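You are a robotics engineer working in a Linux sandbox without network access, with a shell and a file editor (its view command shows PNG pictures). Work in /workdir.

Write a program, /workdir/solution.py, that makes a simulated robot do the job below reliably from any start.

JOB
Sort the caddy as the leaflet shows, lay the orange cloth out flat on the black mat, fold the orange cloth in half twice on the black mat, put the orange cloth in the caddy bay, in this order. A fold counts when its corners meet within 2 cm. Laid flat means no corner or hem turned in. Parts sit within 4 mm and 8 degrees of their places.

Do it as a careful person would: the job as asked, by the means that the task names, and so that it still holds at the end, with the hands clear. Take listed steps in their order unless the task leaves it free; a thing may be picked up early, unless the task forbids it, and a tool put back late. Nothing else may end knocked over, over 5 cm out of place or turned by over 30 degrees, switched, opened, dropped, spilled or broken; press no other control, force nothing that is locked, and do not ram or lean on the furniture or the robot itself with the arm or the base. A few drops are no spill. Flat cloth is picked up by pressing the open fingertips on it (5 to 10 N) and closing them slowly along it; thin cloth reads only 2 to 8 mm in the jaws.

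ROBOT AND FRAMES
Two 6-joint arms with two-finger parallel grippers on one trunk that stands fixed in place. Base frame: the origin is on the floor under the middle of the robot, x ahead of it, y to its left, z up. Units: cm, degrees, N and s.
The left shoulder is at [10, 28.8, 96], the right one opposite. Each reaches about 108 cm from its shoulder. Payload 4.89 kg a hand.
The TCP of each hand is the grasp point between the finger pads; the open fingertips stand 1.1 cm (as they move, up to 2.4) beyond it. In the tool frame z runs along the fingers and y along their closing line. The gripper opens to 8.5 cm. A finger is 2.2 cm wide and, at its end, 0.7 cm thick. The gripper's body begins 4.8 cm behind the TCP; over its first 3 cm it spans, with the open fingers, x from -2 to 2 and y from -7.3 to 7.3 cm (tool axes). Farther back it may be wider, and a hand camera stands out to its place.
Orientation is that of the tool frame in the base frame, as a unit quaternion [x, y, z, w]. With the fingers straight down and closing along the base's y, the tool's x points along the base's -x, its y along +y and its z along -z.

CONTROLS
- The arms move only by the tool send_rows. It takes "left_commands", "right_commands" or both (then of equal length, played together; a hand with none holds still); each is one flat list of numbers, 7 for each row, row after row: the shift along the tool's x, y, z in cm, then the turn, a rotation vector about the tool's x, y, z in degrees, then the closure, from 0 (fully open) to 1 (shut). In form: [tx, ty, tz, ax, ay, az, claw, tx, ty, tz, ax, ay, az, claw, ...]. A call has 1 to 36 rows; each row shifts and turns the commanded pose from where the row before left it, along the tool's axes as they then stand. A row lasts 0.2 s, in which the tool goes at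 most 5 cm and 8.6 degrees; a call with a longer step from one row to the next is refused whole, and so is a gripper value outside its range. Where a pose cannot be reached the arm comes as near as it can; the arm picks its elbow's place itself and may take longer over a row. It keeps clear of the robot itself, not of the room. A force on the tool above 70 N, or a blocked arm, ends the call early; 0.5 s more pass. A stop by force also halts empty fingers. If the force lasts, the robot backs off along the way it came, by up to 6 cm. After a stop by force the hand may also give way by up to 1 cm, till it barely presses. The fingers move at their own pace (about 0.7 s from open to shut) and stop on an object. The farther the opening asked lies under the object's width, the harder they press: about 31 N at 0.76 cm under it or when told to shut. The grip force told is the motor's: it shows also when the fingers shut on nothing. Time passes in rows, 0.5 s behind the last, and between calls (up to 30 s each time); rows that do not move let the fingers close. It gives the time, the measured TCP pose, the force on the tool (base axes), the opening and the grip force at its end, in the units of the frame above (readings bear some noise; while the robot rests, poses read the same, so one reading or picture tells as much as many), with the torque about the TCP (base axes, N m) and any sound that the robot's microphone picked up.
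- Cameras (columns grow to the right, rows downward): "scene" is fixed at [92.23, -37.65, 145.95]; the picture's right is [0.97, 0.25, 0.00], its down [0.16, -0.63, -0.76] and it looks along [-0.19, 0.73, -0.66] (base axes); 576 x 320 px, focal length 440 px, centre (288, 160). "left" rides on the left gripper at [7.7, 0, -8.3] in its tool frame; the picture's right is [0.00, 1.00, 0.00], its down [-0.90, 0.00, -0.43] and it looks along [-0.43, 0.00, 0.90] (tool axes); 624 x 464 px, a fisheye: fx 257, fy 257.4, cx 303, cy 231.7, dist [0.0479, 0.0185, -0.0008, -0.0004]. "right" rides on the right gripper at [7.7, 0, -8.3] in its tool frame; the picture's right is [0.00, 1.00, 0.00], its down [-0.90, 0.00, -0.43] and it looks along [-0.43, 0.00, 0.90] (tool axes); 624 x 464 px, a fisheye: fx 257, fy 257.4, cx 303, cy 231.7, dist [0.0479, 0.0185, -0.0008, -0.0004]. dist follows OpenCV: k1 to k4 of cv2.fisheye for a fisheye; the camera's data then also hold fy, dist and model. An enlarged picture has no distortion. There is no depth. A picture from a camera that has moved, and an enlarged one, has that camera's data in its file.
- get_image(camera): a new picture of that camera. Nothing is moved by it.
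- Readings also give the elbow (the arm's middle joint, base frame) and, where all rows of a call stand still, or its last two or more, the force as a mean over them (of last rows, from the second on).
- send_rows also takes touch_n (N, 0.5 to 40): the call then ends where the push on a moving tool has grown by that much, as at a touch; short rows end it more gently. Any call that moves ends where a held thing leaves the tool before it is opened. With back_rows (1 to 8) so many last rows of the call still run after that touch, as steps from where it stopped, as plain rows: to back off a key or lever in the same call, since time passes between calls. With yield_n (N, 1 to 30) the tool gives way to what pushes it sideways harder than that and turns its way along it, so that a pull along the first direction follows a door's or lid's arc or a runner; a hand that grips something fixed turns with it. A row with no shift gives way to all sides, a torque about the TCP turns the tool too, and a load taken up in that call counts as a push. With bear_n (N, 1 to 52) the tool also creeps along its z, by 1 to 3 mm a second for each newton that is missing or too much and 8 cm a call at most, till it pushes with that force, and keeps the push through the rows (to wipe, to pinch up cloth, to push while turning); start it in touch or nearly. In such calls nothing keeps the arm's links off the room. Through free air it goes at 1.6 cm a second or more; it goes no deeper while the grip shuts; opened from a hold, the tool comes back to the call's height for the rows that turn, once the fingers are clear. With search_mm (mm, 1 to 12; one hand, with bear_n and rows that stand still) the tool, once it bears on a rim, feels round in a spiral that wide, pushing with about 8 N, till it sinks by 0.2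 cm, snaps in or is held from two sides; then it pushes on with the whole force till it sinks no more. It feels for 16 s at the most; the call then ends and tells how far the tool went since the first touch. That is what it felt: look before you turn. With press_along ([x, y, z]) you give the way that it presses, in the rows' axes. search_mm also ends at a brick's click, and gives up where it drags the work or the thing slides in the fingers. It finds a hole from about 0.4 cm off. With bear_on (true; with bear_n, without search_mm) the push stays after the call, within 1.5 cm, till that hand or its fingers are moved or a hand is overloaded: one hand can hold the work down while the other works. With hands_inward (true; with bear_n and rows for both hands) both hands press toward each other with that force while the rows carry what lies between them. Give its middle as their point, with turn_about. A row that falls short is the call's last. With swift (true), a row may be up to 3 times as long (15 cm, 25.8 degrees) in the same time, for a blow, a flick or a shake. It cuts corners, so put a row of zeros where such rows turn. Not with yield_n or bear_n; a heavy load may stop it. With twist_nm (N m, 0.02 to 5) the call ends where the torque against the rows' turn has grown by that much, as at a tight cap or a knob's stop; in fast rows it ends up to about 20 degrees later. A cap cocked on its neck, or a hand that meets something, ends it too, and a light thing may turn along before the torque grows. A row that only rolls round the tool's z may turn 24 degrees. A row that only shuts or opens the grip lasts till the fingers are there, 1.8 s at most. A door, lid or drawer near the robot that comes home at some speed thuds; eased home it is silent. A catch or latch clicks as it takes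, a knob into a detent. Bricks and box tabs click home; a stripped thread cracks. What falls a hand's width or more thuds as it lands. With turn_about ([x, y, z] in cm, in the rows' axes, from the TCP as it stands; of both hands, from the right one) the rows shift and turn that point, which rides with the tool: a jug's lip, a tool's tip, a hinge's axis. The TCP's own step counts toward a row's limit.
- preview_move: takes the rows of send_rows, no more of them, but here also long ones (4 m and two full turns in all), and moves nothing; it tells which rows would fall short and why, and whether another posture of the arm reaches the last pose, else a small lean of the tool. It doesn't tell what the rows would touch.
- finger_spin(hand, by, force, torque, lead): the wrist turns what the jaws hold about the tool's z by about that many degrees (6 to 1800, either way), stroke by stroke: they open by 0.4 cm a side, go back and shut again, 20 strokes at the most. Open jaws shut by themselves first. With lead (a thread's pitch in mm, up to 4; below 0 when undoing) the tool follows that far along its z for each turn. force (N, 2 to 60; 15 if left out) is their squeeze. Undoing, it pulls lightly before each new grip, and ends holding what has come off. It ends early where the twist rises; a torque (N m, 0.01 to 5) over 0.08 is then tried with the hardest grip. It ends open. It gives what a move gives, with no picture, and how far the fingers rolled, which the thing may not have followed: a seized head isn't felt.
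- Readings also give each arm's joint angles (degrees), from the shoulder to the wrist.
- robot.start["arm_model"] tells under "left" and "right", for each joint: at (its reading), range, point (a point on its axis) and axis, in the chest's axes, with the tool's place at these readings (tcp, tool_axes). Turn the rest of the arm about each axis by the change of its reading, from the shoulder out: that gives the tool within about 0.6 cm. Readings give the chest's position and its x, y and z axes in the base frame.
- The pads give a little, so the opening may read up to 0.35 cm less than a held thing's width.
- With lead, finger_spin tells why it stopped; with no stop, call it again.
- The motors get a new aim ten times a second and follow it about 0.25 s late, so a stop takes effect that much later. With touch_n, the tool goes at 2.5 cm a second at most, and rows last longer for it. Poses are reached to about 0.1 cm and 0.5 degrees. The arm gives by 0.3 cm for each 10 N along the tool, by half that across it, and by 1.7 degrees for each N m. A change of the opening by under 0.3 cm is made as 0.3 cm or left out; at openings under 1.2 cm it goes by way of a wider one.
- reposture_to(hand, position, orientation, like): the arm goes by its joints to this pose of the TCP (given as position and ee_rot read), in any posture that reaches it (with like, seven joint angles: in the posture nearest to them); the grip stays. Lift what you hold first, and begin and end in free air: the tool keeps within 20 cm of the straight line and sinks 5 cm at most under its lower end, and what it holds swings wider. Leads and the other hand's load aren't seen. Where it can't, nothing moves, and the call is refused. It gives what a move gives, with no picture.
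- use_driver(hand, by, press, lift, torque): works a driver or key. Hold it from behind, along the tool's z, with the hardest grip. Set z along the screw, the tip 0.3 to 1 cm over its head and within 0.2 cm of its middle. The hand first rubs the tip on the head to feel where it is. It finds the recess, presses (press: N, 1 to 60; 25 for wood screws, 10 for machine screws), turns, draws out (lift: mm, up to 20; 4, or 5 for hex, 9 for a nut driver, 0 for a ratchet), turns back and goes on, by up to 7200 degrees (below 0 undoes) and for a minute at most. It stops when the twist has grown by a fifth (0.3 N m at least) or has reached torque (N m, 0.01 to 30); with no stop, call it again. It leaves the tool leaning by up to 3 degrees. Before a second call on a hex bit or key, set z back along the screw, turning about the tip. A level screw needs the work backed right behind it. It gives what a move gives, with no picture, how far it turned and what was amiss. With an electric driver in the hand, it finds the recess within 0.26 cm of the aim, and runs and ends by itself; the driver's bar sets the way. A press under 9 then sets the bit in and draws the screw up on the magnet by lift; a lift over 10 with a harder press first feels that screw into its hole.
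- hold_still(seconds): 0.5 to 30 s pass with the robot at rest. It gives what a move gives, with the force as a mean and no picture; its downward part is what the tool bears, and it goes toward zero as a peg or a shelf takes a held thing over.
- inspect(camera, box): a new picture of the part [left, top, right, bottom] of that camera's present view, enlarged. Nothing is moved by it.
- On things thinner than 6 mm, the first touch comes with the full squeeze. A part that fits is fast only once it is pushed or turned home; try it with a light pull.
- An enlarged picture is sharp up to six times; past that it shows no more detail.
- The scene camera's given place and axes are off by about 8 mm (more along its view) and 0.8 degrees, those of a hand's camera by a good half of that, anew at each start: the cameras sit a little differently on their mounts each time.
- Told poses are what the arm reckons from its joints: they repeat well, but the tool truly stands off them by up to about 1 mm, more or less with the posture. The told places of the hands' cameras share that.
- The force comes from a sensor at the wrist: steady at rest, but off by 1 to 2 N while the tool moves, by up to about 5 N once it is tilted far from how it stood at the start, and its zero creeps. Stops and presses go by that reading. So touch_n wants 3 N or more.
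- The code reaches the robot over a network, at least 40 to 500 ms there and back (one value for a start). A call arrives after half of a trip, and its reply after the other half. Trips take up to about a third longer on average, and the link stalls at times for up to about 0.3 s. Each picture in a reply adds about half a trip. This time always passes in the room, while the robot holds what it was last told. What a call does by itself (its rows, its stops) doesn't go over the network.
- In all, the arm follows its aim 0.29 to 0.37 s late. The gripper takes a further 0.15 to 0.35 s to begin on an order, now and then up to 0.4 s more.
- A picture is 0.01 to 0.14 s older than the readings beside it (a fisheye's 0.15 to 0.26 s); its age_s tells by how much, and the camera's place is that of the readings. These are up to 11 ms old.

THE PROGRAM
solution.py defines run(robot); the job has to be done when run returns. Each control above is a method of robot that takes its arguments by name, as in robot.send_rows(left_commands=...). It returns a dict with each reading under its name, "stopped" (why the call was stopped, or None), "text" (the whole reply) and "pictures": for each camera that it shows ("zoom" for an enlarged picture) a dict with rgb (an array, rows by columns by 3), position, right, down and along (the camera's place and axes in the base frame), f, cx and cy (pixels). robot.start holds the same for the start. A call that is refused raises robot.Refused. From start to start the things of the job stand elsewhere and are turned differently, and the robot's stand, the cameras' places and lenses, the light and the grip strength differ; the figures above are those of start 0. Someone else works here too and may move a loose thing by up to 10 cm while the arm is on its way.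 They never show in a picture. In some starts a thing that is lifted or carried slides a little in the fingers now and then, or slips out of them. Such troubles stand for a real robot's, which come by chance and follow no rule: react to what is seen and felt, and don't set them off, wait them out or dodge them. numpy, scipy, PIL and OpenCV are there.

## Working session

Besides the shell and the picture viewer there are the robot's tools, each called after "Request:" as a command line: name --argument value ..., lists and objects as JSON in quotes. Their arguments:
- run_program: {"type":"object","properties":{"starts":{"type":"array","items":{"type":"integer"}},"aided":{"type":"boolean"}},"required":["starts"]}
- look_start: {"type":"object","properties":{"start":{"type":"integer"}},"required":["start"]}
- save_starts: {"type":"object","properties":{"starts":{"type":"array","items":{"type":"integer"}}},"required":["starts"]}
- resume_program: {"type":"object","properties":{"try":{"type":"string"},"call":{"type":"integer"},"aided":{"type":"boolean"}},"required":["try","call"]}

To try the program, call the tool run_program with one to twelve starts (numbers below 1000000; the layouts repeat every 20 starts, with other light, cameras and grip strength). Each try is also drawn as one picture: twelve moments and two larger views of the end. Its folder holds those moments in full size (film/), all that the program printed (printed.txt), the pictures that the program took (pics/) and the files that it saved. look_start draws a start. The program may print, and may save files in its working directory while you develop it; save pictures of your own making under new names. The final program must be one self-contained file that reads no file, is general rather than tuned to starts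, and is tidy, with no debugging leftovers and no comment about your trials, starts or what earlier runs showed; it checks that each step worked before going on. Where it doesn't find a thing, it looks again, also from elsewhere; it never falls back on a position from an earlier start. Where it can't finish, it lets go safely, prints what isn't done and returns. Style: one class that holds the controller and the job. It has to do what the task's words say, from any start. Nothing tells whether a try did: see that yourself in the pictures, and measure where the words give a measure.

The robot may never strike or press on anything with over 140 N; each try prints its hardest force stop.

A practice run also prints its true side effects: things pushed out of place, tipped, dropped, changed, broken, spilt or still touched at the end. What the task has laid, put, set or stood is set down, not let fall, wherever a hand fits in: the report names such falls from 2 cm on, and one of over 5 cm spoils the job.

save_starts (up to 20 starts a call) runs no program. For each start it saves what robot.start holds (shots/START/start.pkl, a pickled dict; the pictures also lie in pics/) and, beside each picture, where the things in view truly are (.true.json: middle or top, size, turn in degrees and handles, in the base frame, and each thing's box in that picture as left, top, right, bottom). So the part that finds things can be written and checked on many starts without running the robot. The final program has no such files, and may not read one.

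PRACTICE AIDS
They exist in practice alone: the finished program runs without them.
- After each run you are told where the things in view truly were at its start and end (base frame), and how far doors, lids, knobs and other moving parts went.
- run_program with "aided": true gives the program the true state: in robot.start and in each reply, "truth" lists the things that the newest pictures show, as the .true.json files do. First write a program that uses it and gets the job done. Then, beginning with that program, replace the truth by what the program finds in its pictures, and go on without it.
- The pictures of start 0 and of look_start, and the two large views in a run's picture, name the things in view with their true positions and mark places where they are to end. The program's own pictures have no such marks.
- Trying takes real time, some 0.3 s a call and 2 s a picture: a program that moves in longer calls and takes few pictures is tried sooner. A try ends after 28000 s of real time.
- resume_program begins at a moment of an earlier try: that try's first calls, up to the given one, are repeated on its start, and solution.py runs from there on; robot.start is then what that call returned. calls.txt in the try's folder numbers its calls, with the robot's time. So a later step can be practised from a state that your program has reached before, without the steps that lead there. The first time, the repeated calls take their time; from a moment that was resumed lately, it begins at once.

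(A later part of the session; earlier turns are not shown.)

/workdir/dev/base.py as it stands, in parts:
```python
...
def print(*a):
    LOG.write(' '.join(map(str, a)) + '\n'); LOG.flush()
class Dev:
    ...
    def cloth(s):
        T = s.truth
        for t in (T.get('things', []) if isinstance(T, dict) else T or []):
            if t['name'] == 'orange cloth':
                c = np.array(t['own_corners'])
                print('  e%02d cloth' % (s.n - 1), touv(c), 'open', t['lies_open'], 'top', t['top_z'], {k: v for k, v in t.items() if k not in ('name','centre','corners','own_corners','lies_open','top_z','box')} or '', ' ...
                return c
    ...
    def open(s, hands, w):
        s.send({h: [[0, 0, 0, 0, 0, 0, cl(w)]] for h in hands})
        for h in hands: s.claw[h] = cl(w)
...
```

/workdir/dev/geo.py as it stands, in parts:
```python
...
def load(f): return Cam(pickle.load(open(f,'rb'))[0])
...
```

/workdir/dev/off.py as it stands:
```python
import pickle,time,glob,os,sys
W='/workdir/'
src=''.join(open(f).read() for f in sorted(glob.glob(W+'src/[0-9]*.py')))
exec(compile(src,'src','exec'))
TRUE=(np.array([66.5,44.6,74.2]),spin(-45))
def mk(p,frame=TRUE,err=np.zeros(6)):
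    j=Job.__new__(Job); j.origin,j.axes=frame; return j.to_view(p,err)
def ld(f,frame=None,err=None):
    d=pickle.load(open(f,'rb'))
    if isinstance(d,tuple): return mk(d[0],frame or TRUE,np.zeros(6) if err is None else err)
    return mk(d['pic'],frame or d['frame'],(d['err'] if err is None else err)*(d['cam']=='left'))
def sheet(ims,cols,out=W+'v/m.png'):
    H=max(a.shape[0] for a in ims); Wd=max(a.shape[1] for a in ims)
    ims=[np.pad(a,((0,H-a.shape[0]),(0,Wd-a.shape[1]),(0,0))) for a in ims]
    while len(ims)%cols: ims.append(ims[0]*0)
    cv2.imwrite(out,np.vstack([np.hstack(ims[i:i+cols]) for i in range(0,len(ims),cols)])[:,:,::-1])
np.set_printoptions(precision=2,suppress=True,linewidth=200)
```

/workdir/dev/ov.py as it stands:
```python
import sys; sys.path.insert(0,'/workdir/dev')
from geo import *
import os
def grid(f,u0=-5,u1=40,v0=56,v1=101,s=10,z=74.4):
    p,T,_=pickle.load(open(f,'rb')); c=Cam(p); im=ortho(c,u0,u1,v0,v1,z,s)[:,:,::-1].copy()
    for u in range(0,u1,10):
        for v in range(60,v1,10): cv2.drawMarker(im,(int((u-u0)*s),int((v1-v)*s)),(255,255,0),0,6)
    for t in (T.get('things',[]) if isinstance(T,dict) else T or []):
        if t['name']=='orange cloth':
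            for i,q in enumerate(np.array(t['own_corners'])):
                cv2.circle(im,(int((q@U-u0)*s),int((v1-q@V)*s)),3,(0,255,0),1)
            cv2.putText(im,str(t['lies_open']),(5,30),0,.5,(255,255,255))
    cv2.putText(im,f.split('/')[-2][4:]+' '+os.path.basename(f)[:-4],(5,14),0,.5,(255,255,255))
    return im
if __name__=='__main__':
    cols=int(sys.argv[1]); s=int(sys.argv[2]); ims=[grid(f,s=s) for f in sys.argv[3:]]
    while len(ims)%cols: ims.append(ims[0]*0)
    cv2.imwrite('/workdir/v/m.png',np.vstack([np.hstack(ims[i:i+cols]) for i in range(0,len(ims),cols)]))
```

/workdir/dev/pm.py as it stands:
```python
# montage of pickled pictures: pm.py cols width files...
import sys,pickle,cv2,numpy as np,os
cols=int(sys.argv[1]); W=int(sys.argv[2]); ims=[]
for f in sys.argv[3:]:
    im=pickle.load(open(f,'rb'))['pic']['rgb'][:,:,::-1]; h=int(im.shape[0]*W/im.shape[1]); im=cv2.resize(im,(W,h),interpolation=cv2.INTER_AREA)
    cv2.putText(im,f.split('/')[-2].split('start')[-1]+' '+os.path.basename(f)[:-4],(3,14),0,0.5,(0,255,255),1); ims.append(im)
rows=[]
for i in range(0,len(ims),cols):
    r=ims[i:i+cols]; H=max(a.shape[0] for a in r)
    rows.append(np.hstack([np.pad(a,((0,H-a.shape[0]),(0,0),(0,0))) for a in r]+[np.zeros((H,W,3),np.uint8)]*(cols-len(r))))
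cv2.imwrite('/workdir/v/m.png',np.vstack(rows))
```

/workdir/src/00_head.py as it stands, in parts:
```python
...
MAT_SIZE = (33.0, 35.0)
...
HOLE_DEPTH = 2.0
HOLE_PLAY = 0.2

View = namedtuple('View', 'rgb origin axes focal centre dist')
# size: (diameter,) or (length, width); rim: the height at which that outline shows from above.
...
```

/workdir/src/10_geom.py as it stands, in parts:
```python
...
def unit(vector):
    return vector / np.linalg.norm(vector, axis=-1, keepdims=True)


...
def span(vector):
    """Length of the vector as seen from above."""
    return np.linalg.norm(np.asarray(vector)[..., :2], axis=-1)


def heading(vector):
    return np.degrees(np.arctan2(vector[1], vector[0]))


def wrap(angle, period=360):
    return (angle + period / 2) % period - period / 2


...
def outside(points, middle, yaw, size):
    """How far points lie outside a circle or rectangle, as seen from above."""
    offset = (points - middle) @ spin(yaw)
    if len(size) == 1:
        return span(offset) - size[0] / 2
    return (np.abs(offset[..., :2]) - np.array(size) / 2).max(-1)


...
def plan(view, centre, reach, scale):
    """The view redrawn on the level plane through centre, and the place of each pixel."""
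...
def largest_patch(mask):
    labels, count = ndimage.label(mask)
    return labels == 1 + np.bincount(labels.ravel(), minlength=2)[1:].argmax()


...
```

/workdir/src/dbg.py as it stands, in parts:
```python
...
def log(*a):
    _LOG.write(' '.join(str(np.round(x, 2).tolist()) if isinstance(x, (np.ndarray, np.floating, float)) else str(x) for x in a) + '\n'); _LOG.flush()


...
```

```bash
cd /workdir; for k in 5 8; do grep -B9 -A1 search runs/024_start$k/log.txt | cut -c1-150; done; grep -h -e '^down' runs/024_start*/log.txt | awk '{print $4}' | tr -d '],' | sort -n | tr '\n' ' '; grep -h frame runs/024_start*/log.txt; grep -A22 'pink eraser hole' runs/024_start2/log.txt | tail -12 | cut -c1-200;  grep 'true pink' runs/024_start2/log.txt | tail -3; python3 - <<'EOF'
import pickle
for k,n in ((2,34),(0,34)):
    d=pickle.load(open(f'/workdir/runs/024_start{k}/p0{n}.pkl','rb')); T=d['truth']; T=T['things'] if isinstance(T,dict) else T
    print([t for t in T if 'pink' in t['name']])
EOF
```

```text
pink eraser hole [46.77, -12.86, 0.4] -0.01 part [27.96, -6.06, 0.5] 0.0
grip [-0.8, -0.0, 5.13] -180.0 26.0 -0.01 1.5
held [0.03, 0.05, -0.02] 1.4 21.8 [0.0, -0.1, 0.5]
carried 4.6 True 1.4 [-0.3, 0.0, -0.2]
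  #170 pic p034 left
over [-0.05, 0.07, 2.5]
  #171 STOP stopped in row 5 (left hand): the force on the tool changed by as much as was asked; the commanded pose now lies on the row's line, as far
down [-0.04, 0.04, 2.04] [-0.4, -0.2, -0.3]
  #172 STOP stopped in row 5 (left hand): it sank and bears again, or is held from two sides; the commanded pose is now the measured one
search [0.12, 0.06, 0.08] [-2.4, 1.4, 1.4] time_s: 299.7
left_position: [90.16, 3.02, 79.7]
  #136 pic p029 left
red pot hole [40.56, -11.63, 0.4] 0.0 part [24.69, -11.73, 0.5] -0.0
grip [-0.75, 0.0, 4.99] 180.0 26.0 0.0 3.8
held [0.05, 0.04, -0.04] 3.8 33.9 [0.4, -0.7, 0.3]
carried 5.1 True 3.8 [0.2, -1.0, -0.1]
  #148 pic p030 left
over [0.09, 0.02, 2.52]
  #149 STOP stopped in row 5 (left hand): the force on the tool changed by as much as was asked; the commanded pose now lies on the row's line, as far
down [-0.03, 0.05, 1.88] [-0.1, 0.2, 0.5]
search [-0.18, -0.1, 0.11] [1.3, -1.1, 6.7] time_s: 268.2
left_position: [86.33, 8.25, 79.35]
0.01 0.06 0.06 0.07 0.07 0.08 0.08 0.08 0.08 0.09 0.09 0.09 0.09 0.09 0.09 0.09 0.09 0.09 0.09 0.09 0.1 0.1 0.1 0.1 0.1 0.1 0.1 0.1 0.1 0.1 0.1 0.1 0.1 0.1 0.1 0.1 0.1 0.1 0.11 0.11 0.11 0.11 0.11 0.11 0.11 0.11 0.11 0.11 0.11 0.11 0.11 0.12 0.12 0.12 0.12 0.12 0.13 0.13 0.13 0.13 0.13 0.13 0.13 0.14 0.16 0.24 0.46 1.88 2.04 2.48 frame [66.55, 44.55, 74.21] -44.94 edge -19.92 [-0.37, 0.27, 0.59, -0.18, -0.37, 0.19] [0.98, 1.02, 1.0] t 38.1
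frame [66.56, 44.65, 73.98] -45.0 edge -20.04 [0.13, -0.26, 0.17, -0.06, 0.17, 0.53] [1.01, 0.99, 1.0] t 37.6
frame [66.61, 44.64, 74.04] -44.94 edge -20.02 [0.13, -0.1, 0.09, -0.3, 0.09, 0.06] [0.98, 1.01, 1.01] t 43.4
frame [66.65, 44.54, 73.88] -45.13 edge -20.11 [-0.07, 0.07, -0.12, 0.13, 0.27, 0.39] [0.97, 1.0, 1.04] t 40.8
frame [66.59, 44.53, 74.05] -45.05 edge -19.99 [-0.1, 0.16, 0.31, -0.5, 0.43, -0.39] [0.97, 1.02, 1.02] t 47.7
frame [66.57, 44.66, 74.11] -44.96 edge -20.02 [0.01, 0.07, -0.57, 0.71, -0.28, 0.09] [0.98, 1.0, 1.02] t 44.7
frame [66.65, 44.67, 74.07] -45.02 edge -20.01 [0.24, -0.36, -0.57, -0.31, -0.4, 0.05] [0.87, 1.02, 1.15] t 38.5
frame [66.57, 44.56, 74.1] -45.0 edge -20.01 [0.32, -0.25, 0.57, 0.55, -0.22, -0.2] [0.95, 1.01, 1.05] t 37.4
frame [66.58, 44.6, 73.88] -45.02 edge -20.13 [0.09, 0.04, 0.53, 0.27, -0.13, -0.16] [1.0, 1.0, 1.0] t 43.4
frame [66.64, 44.6, 74.12] -45.02 edge -20.0 [0.25, 0.41, 0.52, 0.09, -0.01, 0.39] [0.95, 1.0, 1.06] t 40.2
left_contact_force: [0.6, 0.4, 6.7]
left_mean force: [0.26, 1.58, 7.41]
left_wrist_torque: [-0.14, -0.11, 0.01]
left_opening: 1.4
left_grip_force: 17.8
left_joint angles: [12.8, 60.4, 0.0, 56.4, 139.6, 76.2,
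  #177 pic p035 left
  #180 pic p036 left
seen [-1.32, -0.02, -0.0]
     true blue [40.54, 0.56, 5.06] -45.0 0
     true yellow [46.77, 0.41, 4.56] -45.0 0
     true green [40.61, -4.89, 4.06] -45.0 0
     true pink [27.95, -6.08, 2.66] -45.0 0
     true pink [46.26, -12.96, 3.66] -45.0 35
     true pink [46.26, -12.96, 3.66] -45.0 35
[{'name': 'pink fine fret eraser', 'centre': [90.6, 2.4, 78.7], 'size': [3.0, 1.5, 4.0], 'yaw': -45.0, 'tilt': 2, 'foot_top_z': [76.6, 80.7]}]
[{'name': 'pink fine fret eraser', 'centre': [90.6, 2.5, 79.1], 'size': [3.0, 1.5, 4.0], 'yaw': -45.0, 'tilt': 1, 'foot_top_z': [77.1, 81.1]}]
```

```bash
cd /workdir; grep -A1 carried runs/024_start0/log.txt | grep pic | awk '{print "runs/024_start0/"$3".pkl"}' > /tmp/l; python3 dev/pm.py 5 380 $(cat /tmp/l) runs/024_start2/p034.pkl runs/024_start5/p034.pkl runs/024_start8/p030.pkl; python3 - <<'EOF'
import pickle,re,glob,numpy as np
from scipy.spatial.transform import Rotation as R
for k in range(10):
    L=open(f'/workdir/runs/024_start{k}/log.txt').read().split('\n'); o=[]
    for i,l in enumerate(L):
        if ' hole ' in l: name=l.split()[0]
        if l.startswith('carried'):
            d=pickle.load(open(f'/workdir/runs/024_start{k}/'+L[i+1].split()[2]+'.pkl','rb')); T=d['truth']; T=T['things'] if isinstance(T,dict) else T
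            t=[t for t in T if t['name'].startswith(name)]
            if t: t=t[0]; q=(np.array(t['centre'])-d['state']['left_position'])@d['frame'][1]; o.append('%s %s %d'%(name[:3],q.round(1).tolist(),t['tilt']))
    print(k,*o)
EOF
```

```text
0 yel [0.6, 0.1, -2.0] 0 blu [0.6, -0.1, -2.0] 0 whi [0.3, 0.8, -2.3] 1 gre [0.9, 0.4, -1.7] 1 red [0.9, 0.1, -3.3] 0 pin [0.9, 0.1, -3.1] 1 pur [0.1, 0.8, -3.4] 1
1 yel [0.6, -0.1, -1.7] 1 blu [0.7, -0.2, -1.9] 0 whi [0.4, 0.7, -1.9] 0 gre [1.0, 0.2, -1.5] 1 red [0.9, -0.1, -3.0] 1 pin [0.7, -0.1, -2.9] 0 pur [-0.0, 0.8, -2.9] 1
2 yel [0.7, -0.0, -1.7] 1 blu [0.6, 0.1, -2.0] 0 whi [0.4, 0.8, -2.1] 0 gre [1.0, 0.3, -1.5] 0 red [0.8, -0.1, -3.0] 1 pin [0.8, -0.0, -3.3] 2 pur [-0.1, 0.7, -2.9] 0
3 yel [0.5, 0.1, -1.6] 1 blu [0.4, 0.2, -1.8] 0 whi [0.4, 0.8, -1.9] 0 gre [0.8, 0.2, -1.5] 0 red [0.6, -0.0, -2.9] 0 pin [0.7, 0.1, -2.8] 0 pur [-0.1, 0.9, -2.7] 0
4 yel [0.5, -0.0, -1.6] 0 blu [0.6, 0.1, -1.9] 1 whi [0.3, 0.7, -2.1] 1 gre [1.0, 0.3, -1.5] 0 red [0.7, 0.0, -3.0] 0 pin [0.7, 0.0, -3.0] 1 pur [-0.0, 0.8, -2.9] 0
5 yel [0.6, -0.0, -1.7] 0 blu [0.6, 0.1, -2.0] 1 whi [0.4, 0.7, -2.2] 1 gre [1.0, 0.2, -1.6] 0 red [0.7, -0.1, -3.1] 0 pin [0.8, 0.0, -3.0] 1 pur [0.1, 0.8, -2.9] 0
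6 yel [0.7, -0.0, -1.7] 0 blu [0.6, 0.1, -1.9] 0 whi [0.4, 0.6, -2.1] 0 gre [1.0, 0.3, -1.6] 1 red [0.7, 0.0, -3.0] 0 pin [0.8, -0.0, -3.0] 0 pur [-0.0, 0.7, -2.8] 1
7 yel [0.6, 0.1, -1.7] 0 blu [0.8, -0.1, -2.1] 1 whi [0.4, 0.7, -2.1] 1 gre [0.9, 0.3, -1.6] 0 red [0.7, 0.1, -3.2] 0 pin [0.9, 0.1, -2.9] 0 pur [0.0, 0.9, -3.0] 1
8 yel [0.6, 0.0, -1.5] 0 blu [0.6, 0.1, -1.9] 0 whi [0.4, 0.7, -1.8] 0 gre [0.9, 0.3, -1.3] 0 red [0.7, -0.0, -2.9] 4 pin [0.8, 0.0, -2.8] 1 pur [0.0, 0.7, -2.7] 1
9 yel [0.6, 0.0, -1.9] 0 blu [0.8, -0.2, -2.1] 0 whi [0.4, 0.6, -2.1] 1 gre [1.1, 0.3, -1.5] 0 red [0.8, -0.0, -3.2] 0 pin [0.8, -0.0, -3.1] 0 pur [0.0, 0.7, -3.0] 1
```

View /workdir/v/m.png

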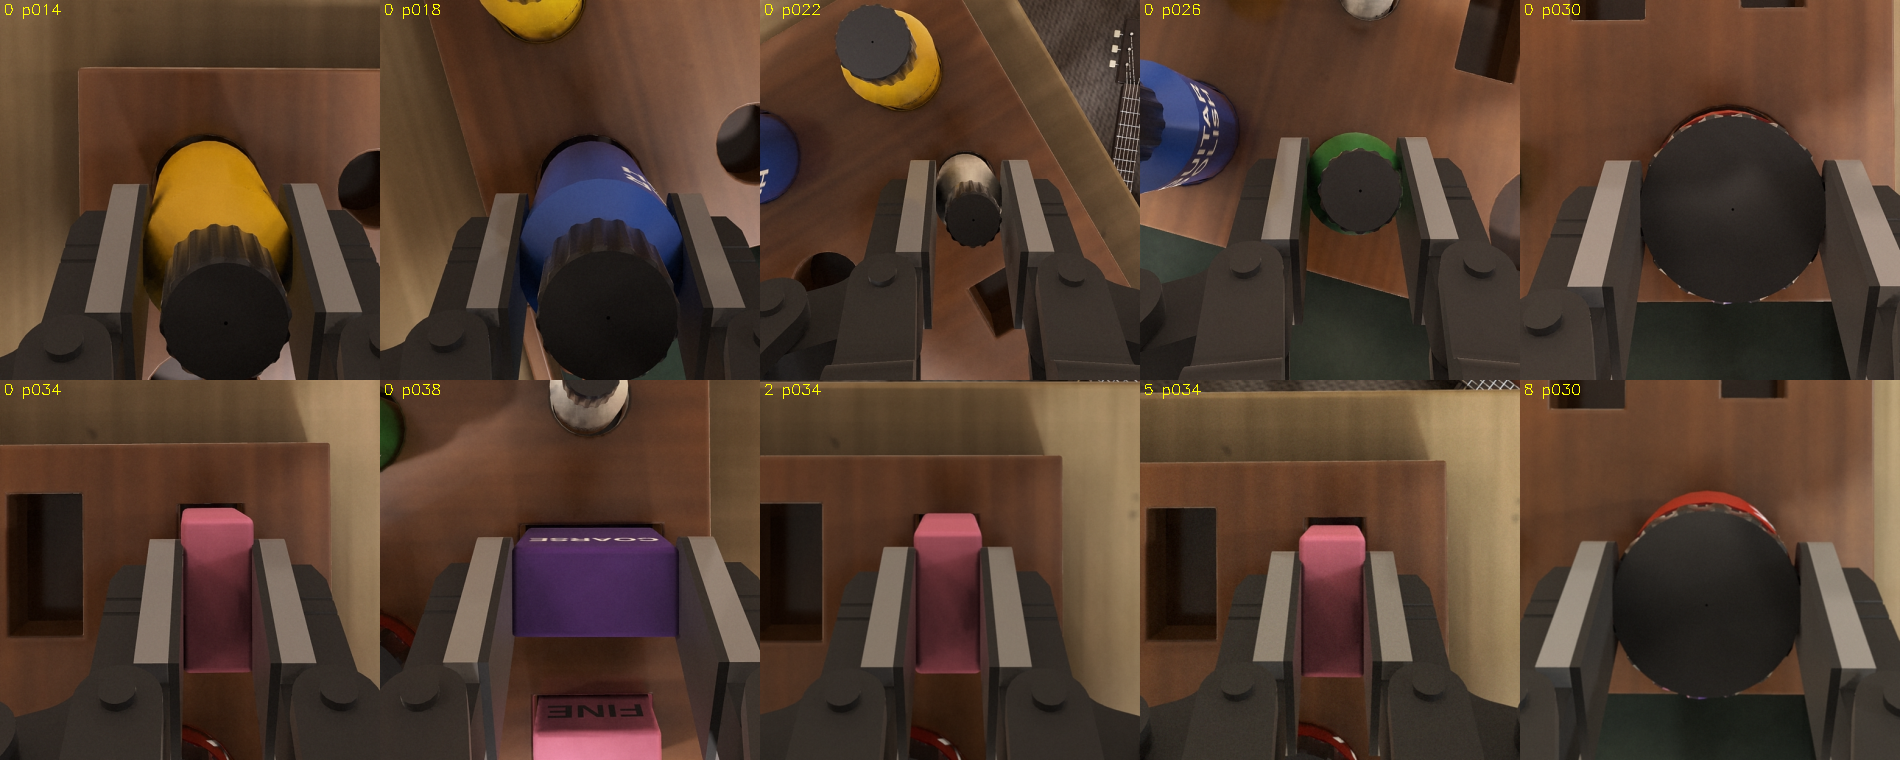

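```bash
cd /workdir; ls runs/022_start*/ runs/020_start*/ | grep pkl | sort | uniq -c; tail -42 runs/022_start*/solution.py | tail -42;  python3 dev/ov.py 6 7 runs/020_start*/b_drag.pkl runs/022_start*/b_drag.pkl
```

```text
     20 a_heap.pkl
     20 b_drag.pkl
      8 b_shove.pkl
     20 c_lay0.pkl
     20 c_lay1.pkl
     20 c_lay2.pkl
      2 d_fold.pkl
     12 e02.pkl
      8 e03.pkl
     20 e04.pkl
     20 e06.pkl
      8 e07.pkl
      2 e08.pkl
     10 e09.pkl
      8 e10.pkltail: option used in invalid context -- 4
```

View /workdir/v/m.png

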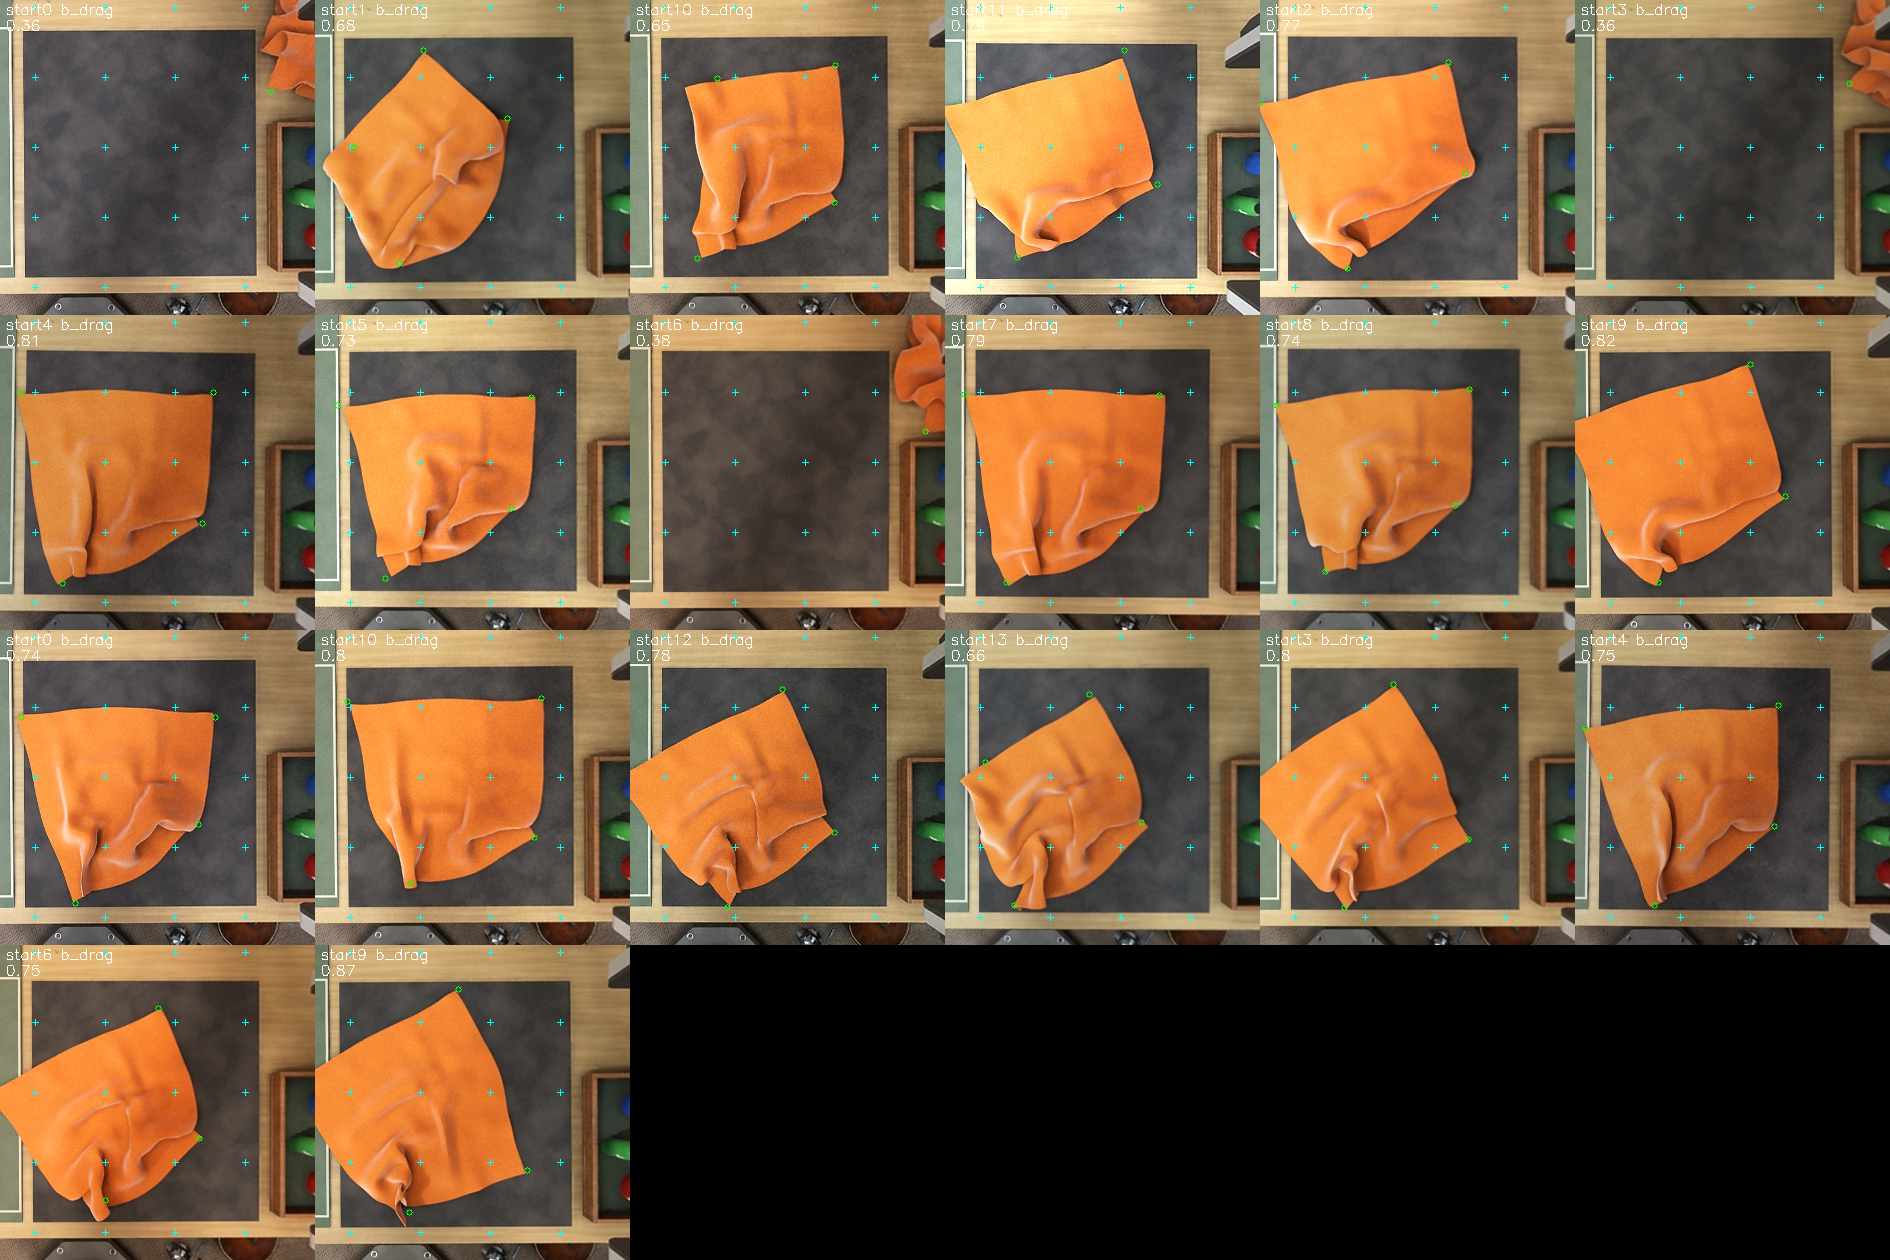

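```bash
cd /workdir; tail -n 42 runs/022_start0/solution.py;  python3 dev/ov.py 8 5 $(for d in runs/022_start*; do echo $d/b_shove.pkl $d/c_lay0.pkl $d/c_lay1.pkl $d/c_lay2.pkl; done)
```

```text
    S = {h: d.pose(h) for h in ('left', 'right')}; out = {'left': V, 'right': -V} if P else {'left': U, 'right': U}
    d.go(**{h: [(p + out[h] * x / 2 + U * 1.5 * x / w - Z * (tipz(0) - tipz(x)), R, cl(x)) for x in np.linspace(1.4, w, 6)] + [(p + out[h] * w / 2 + 2.0 * U - Z * (tipz(0) - tipz(w)), R)] * 3 for h, (p, R) in S.items()}, bear_n=4)
    d.go(**{h: [(d.pose(h)[0] + 9 * Z, None)] for h in S}, quiet=True)
    park(d)
def hang_fold(d, c, sg):
    o = np.argsort(c @ V); n_, f_ = sorted(o[:2], key=lambda x: c[x] @ U), sorted(o[2:], key=lambda x: c[x] @ U)
    mn, mf = c[n_].mean(0), c[f_].mean(0); e = unit(mf - mn)
    en, ef = unit(c[n_[1]] - c[n_[0]]), unit(c[f_[1]] - c[f_[0]])
    pr, pl = mn + 1.9 * e, mf - 1.5 * e; pr[2] = pl[2] = 74.4
    RR = orient(head(en) + 90, 16); RL = orient(head(ef) + 90, 0)
    d.go(left=[(pl + 14 * Z, RL, cl(4.5))], right=[(pr + 14 * Z - 8 * V, RR, cl(4.5))], quiet=True)
    pinch(d, {'right': (pr, RR), 'left': (pl, RL)}, 4.5)
    x = np.cross(e, Z)
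    def both(*w, step=1.5):
        d.go(left=[(tcp(pl + sg * u * x + z * Z, RL), RL) for u, z in w], right=[(tcp(pr + sg * u * x + z * Z, RR), RR) for u, z in w], step=step)
    both((0, 13), (-8, 14), (-7, 11), (-2, 8), (5, 2.5), (10, 0.4))
    d.open(['left', 'right'], 3)
    d.go(step=1.5, left=[(d.pose('left')[0] + 8 * Z, None)], right=[(d.pose('right')[0] + 8 * Z, None)], quiet=True)
    park(d)
    c = over(d, 'd_fold')
    print('MISMATCH', touv(c[n_[0]] - c[n_[1]]), touv(c[f_[0]] - c[f_[1]]))
def run(robot):
    d = Dev(robot)
    var = int(abs(robot.start['left_position'][0]) * 100); P = var % 2
    d.go(left=[(d.pose('left')[0] * [1, 1, 0] + 104 * Z, None)], right=[(uv(30, 42, 98), orient(45, 10))], quiet=True)
    c = over(d, 'a_heap', (33, 86))
    A = int(np.argmin(c @ (U + V))); print('mode', P)
    p, R = c[A] + 2.6 * U + 2.6 * V, orient(0); p[2] = 74.3
    pinch(d, {'left': (p, R)}, 4.5, high=8)
    d.go(left=[(tcp(uv(u, v, z), R), orient(a)) for u, v, z, a in ((36, 89, 76, 0), (20, 90, 76, 0), (10, 85, 76, 15), (6, 76, 76, 35), (8, 65.5, 75, 55))], step=2)
    d.open(['left'], 3.5); d.up('left', 8, quiet=True)
    c = over(d, 'b_drag')
    i, j = sorted(np.argsort(c @ V)[2:], key=lambda x: c[x] @ U)
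    m = (c[i] + c[j]) / 2; e = unit(c[j] - c[i]); n = np.cross(e, Z)
    y0 = near(head(n), 45); press(d, m + 5 * n, y0)
    y1 = y0 + near(head(-U) - head(n), -90, 360); p0 = m + 5 * n; p1 = uv(24, 74.2, 0)
    slide(d, [(p0 + (p1 - p0) * t + 2 * np.sin(np.pi * t) * (U + V), y0 + (y1 - y0 - 5) * t) for t in np.linspace(0, 1, 5)[1:]])
    c = over(d, 'b_shove')
    for k in range(3):
        hang_lay(d, c[j], c[i], P)
        c = over(d, 'c_lay%d' % k); ok = is_flat(c)
    if ok: hang_fold(d, c, 1)
```

View /workdir/v/m.png

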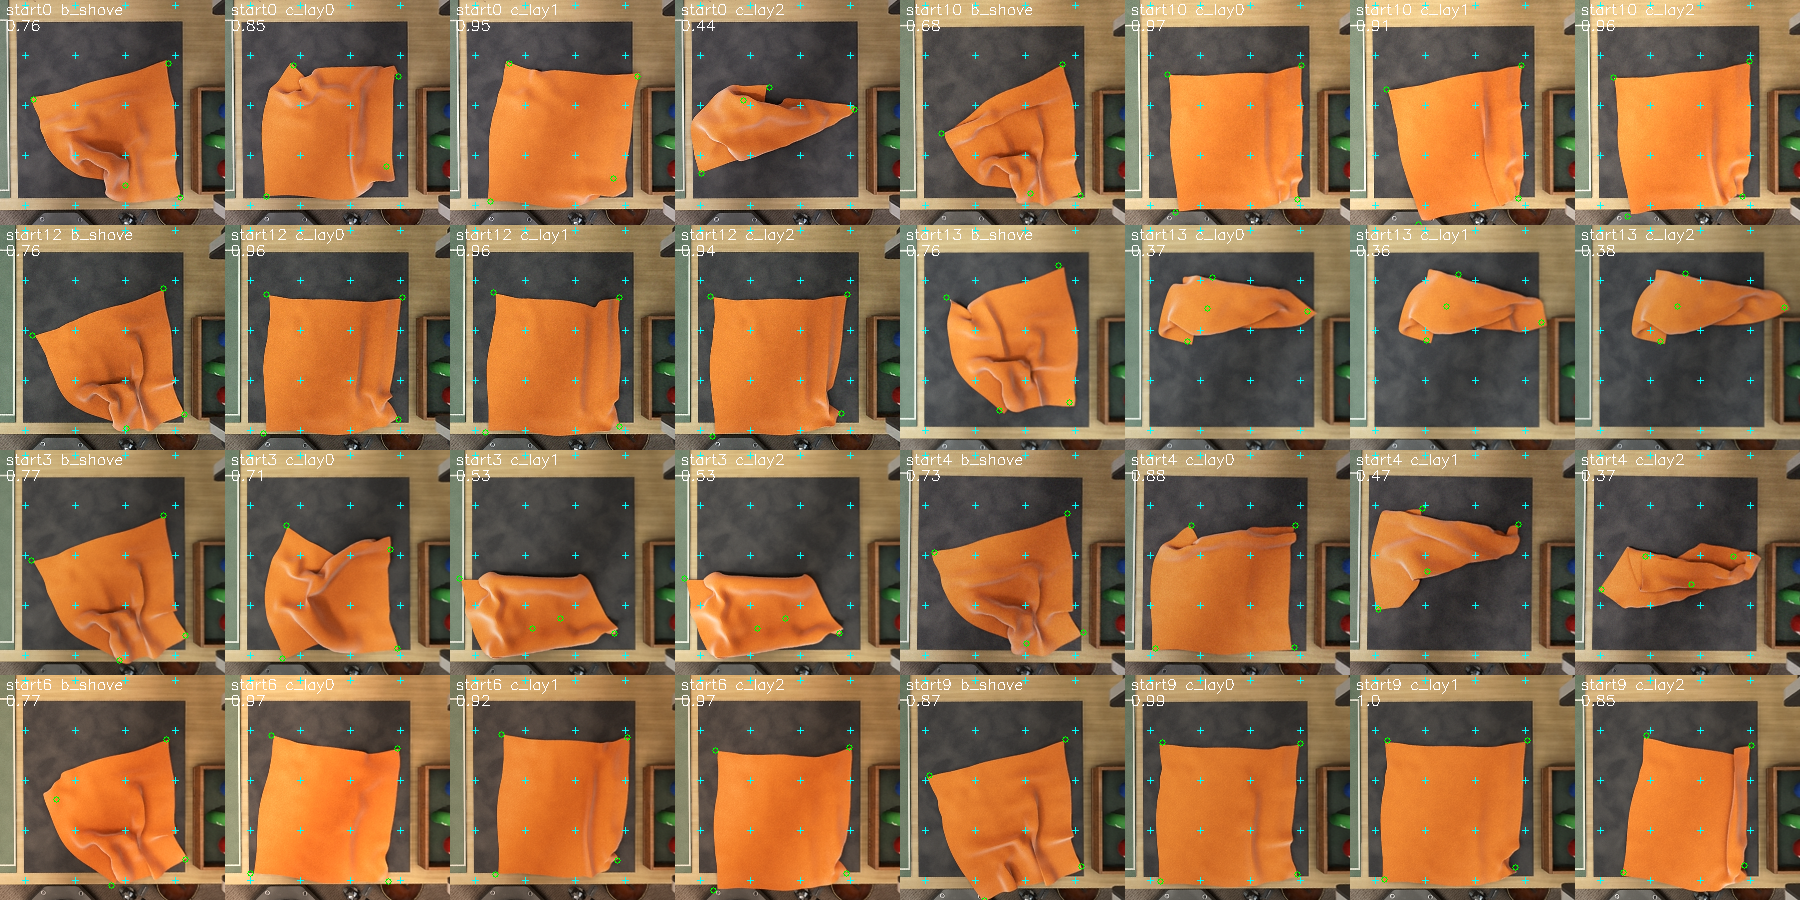

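```bash
cd /workdir && python3 - <<'EOF'
s=open('src/00_head.py').read()
s=s.replace("HOLE_PLAY = 0.2\n","HOLE_PLAY = 0.2\nCLOTH_SIDE = 27.5\n")
s=s.replace("# size:","""Cloth = namedtuple('Cloth', 'edge middle area corners')
Corner = namedtuple('Corner', 'place inward angle flaw index')
# size:""")
open('src/00_head.py','w').write(s)
EOF
cat > src/20_clothsee.py <<'EOF'


# ---------------------------------------------------------------- reading the cloth

def cloth_mask(rgb, places):
    """The orange patch. Its pale sheen counts too, but only over the mat, where no wood is."""
    red, green, blue = cv2.split(cv2.blur(rgb, (3, 3)) + np.float32(4))
    vivid = (red > 2.55 * blue) & (red > 1.42 * green) & (green > 1.3 * blue) & (red > 90)
    pale = (red > 1.6 * blue) & (red > 1.3 * green) & (red > 110) & (outside(places, 0, 0, MAT_SIZE) < -0.3)
    core = largest_patch(ndimage.binary_opening(vivid, iterations=3))
    mask = ndimage.binary_propagation(core, mask=ndimage.binary_opening(vivid | pale))
    closed = cv2.morphologyEx(mask.astype(np.uint8), cv2.MORPH_CLOSE, np.ones((5, 5), np.uint8))
    return ndimage.binary_fill_holes(closed)


def fit_line(points):
    """A point on the line through the points, its direction from first to last, and their scatter."""
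    middle = points.mean(0)
    _, spread, ways = np.linalg.svd(points - middle, full_matrices=False)
    return middle, ways[0] * np.sign(ways[0] @ (points[-1] - points[0])), spread[1] / np.sqrt(len(points))


def read_cloth(view, centre):
    """The cloth's edge (anticlockwise, a point every 2 mm) and the corners on it, or None."""
    scale = 8
    rgb, places = plan(view, centre, 32, scale)
    mask = cloth_mask(rgb, places)
    if mask.sum() < 60 * scale ** 2:
        return None
    cells = max(cv2.findContours(mask.astype(np.uint8), cv2.RETR_EXTERNAL, cv2.CHAIN_APPROX_NONE)[0], key=len)
    cells = cells[::int(np.sign(cv2.contourArea(cells, oriented=True))), 0]
    ring = ndimage.gaussian_filter1d(places[cells[:, 1], cells[:, 0]], 1.2, axis=0, mode='wrap')
    walked = np.cumsum(span(ring - np.roll(ring, 1, 0)))
    edge = np.column_stack([np.interp(np.arange(0, walked[-1], 0.2), walked, line, period=walked[-1])
                            for line in ring.T])

    shade = np.log(rgb[..., 1:].sum(2) + 10.0)
    creases = np.abs(ndimage.gaussian_laplace(shade, 0.22 * scale)) * scale ** 2
    inner = ndimage.binary_erosion(mask, iterations=round(0.7 * scale))
    ahead, behind = np.roll(edge, -8, 0) - edge, edge - np.roll(edge, 8, 0)
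    turning = wrap(heading(ahead.T) - heading(behind.T))
    corners = []
    for index in np.flatnonzero((turning > 42) & (turning == ndimage.maximum_filter1d(turning, 15, mode='wrap'))):
        (a, into, first), (b, out, second) = (fit_line(edge.take(index + steps, 0, mode='wrap'))
                                              for steps in (np.arange(-17, -2), np.arange(3, 18)))
        angle = 180 - wrap(heading(out) - heading(into))
        if not 35 < angle < 140:
            continue
        place, inward = a + into * np.cross(b - a, out)[2] / np.cross(into, out)[2], unit(out - into)
        zone = inner & (span(places - place - 3.2 * inward) < 3.2)
        rough = np.sqrt(np.mean(creases[zone] ** 2)) if zone.any() else 2.0
        blunt = span(place - edge[index])
        flaw = rough + 4 * (first + second) + max(0, abs(angle - 88) - 12) / 30 + max(0, blunt - 0.35)
        corners.append(Corner(place if blunt < 0.7 else edge[index], inward, angle, flaw, index))
    return Cloth(edge, places[mask].mean(0), mask.sum() / scale ** 2, corners)


def find_hems(cloth):
    """Pairs of corners, anticlockwise, that a whole hem joins, each after its flaw; the best first."""
    hems = []
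    for a, b in itertools.permutations(cloth.corners, 2):
        between = np.roll(cloth.edge, -a.index, 0)[:(b.index - a.index) % len(cloth.edge)]
        along, length = unit(b.place - a.place), span(b.place - a.place)
        bow = np.abs(np.cross(between - a.place, along)[:, 2]).max()
        if CLOTH_SIDE - 4 < length < CLOTH_SIDE + 1.8 and bow < 2.5:
            hems.append((max(a.flaw, b.flaw) + max(0, CLOTH_SIDE - 0.7 - length) / 3 + max(0, bow - 1) / 2, a, b))
    return sorted(hems, key=lambda hem: hem[0])
EOF
cat >> dev/off.py <<'EOF'
def draw(v,centre,c,s=7,R=24,txt='',T=None):
    rgb=plan(v,centre,R,s)[0][::-1].copy()
    P=lambda p:(int(round((p[0]-centre[0]+R)*s)),int(round((R-p[1]+centre[1])*s)))
    if c is not None:
        cv2.polylines(rgb,[np.array([P(p) for p in c.edge])],True,(0,255,255),1)
        for h in find_hems(c): cv2.line(rgb,P(h[1].place),P(h[2].place),(255,255,255),1); cv2.putText(rgb,'%.1f'%h[0],P((h[1].place+h[2].place)/2*.8+c.middle*.2-2*X),0,.45,(0,0,0))
        for k in c.corners:
            cv2.circle(rgb,P(k.place),3,(0,0,255),-1); cv2.putText(rgb,'%.1f'%k.flaw,P(k.place-k.inward*1.5-1.5*X),0,.4,(255,255,0))
        txt+=' A%.2f'%(c.area/CLOTH_SIDE**2)
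    for t in (T.get('things',[]) if isinstance(T,dict) else T or []):
        if t['name']=='orange cloth':
            txt+=' T%.2f'%t['lies_open']
            for q in t['own_corners']: cv2.circle(rgb,P((np.array(q)-TRUE[0])@TRUE[1]),5,(0,255,0),1)
    cv2.putText(rgb,txt,(3,13),0,.42,(255,255,255),2);cv2.putText(rgb,txt,(3,13),0,.42,(0,0,0)); return rgb
EOF
cat > /tmp/t7.py <<'EOF'
exec(open('/workdir/dev/off.py').read())
ims=[]
for f in sys.argv[2:]:
    v=ld(f); T=pickle.load(open(f,'rb'))[1]
    h=ld(os.path.dirname(f)+'/a_heap.pkl'); tint=plan(h,np.array([8,0,0.]),6,2)[0].mean((0,1)); v=v._replace(rgb=np.clip(v.rgb*tint.mean()/tint,0,255).astype(np.uint8))
    ce=np.array([22,12,.15]) if 'heap' in f else .15*Z
    ims.append(draw(v,ce,read_cloth(v,ce),6,txt=f.split('start')[1][:-4],T=T))
sheet(ims,int(sys.argv[1]))
EOF
python3 /tmp/t7.py 6 runs/020_start{1,10,11,2,4,5}/b_drag.pkl runs/022_start{0,13,3}/a_heap.pkl runs/022_start{6,9,12}/b_shove.pkl runs/022_start{0,10,12,6,9,4}/c_lay{0,1}.pkl
```

```text
(no output)
```

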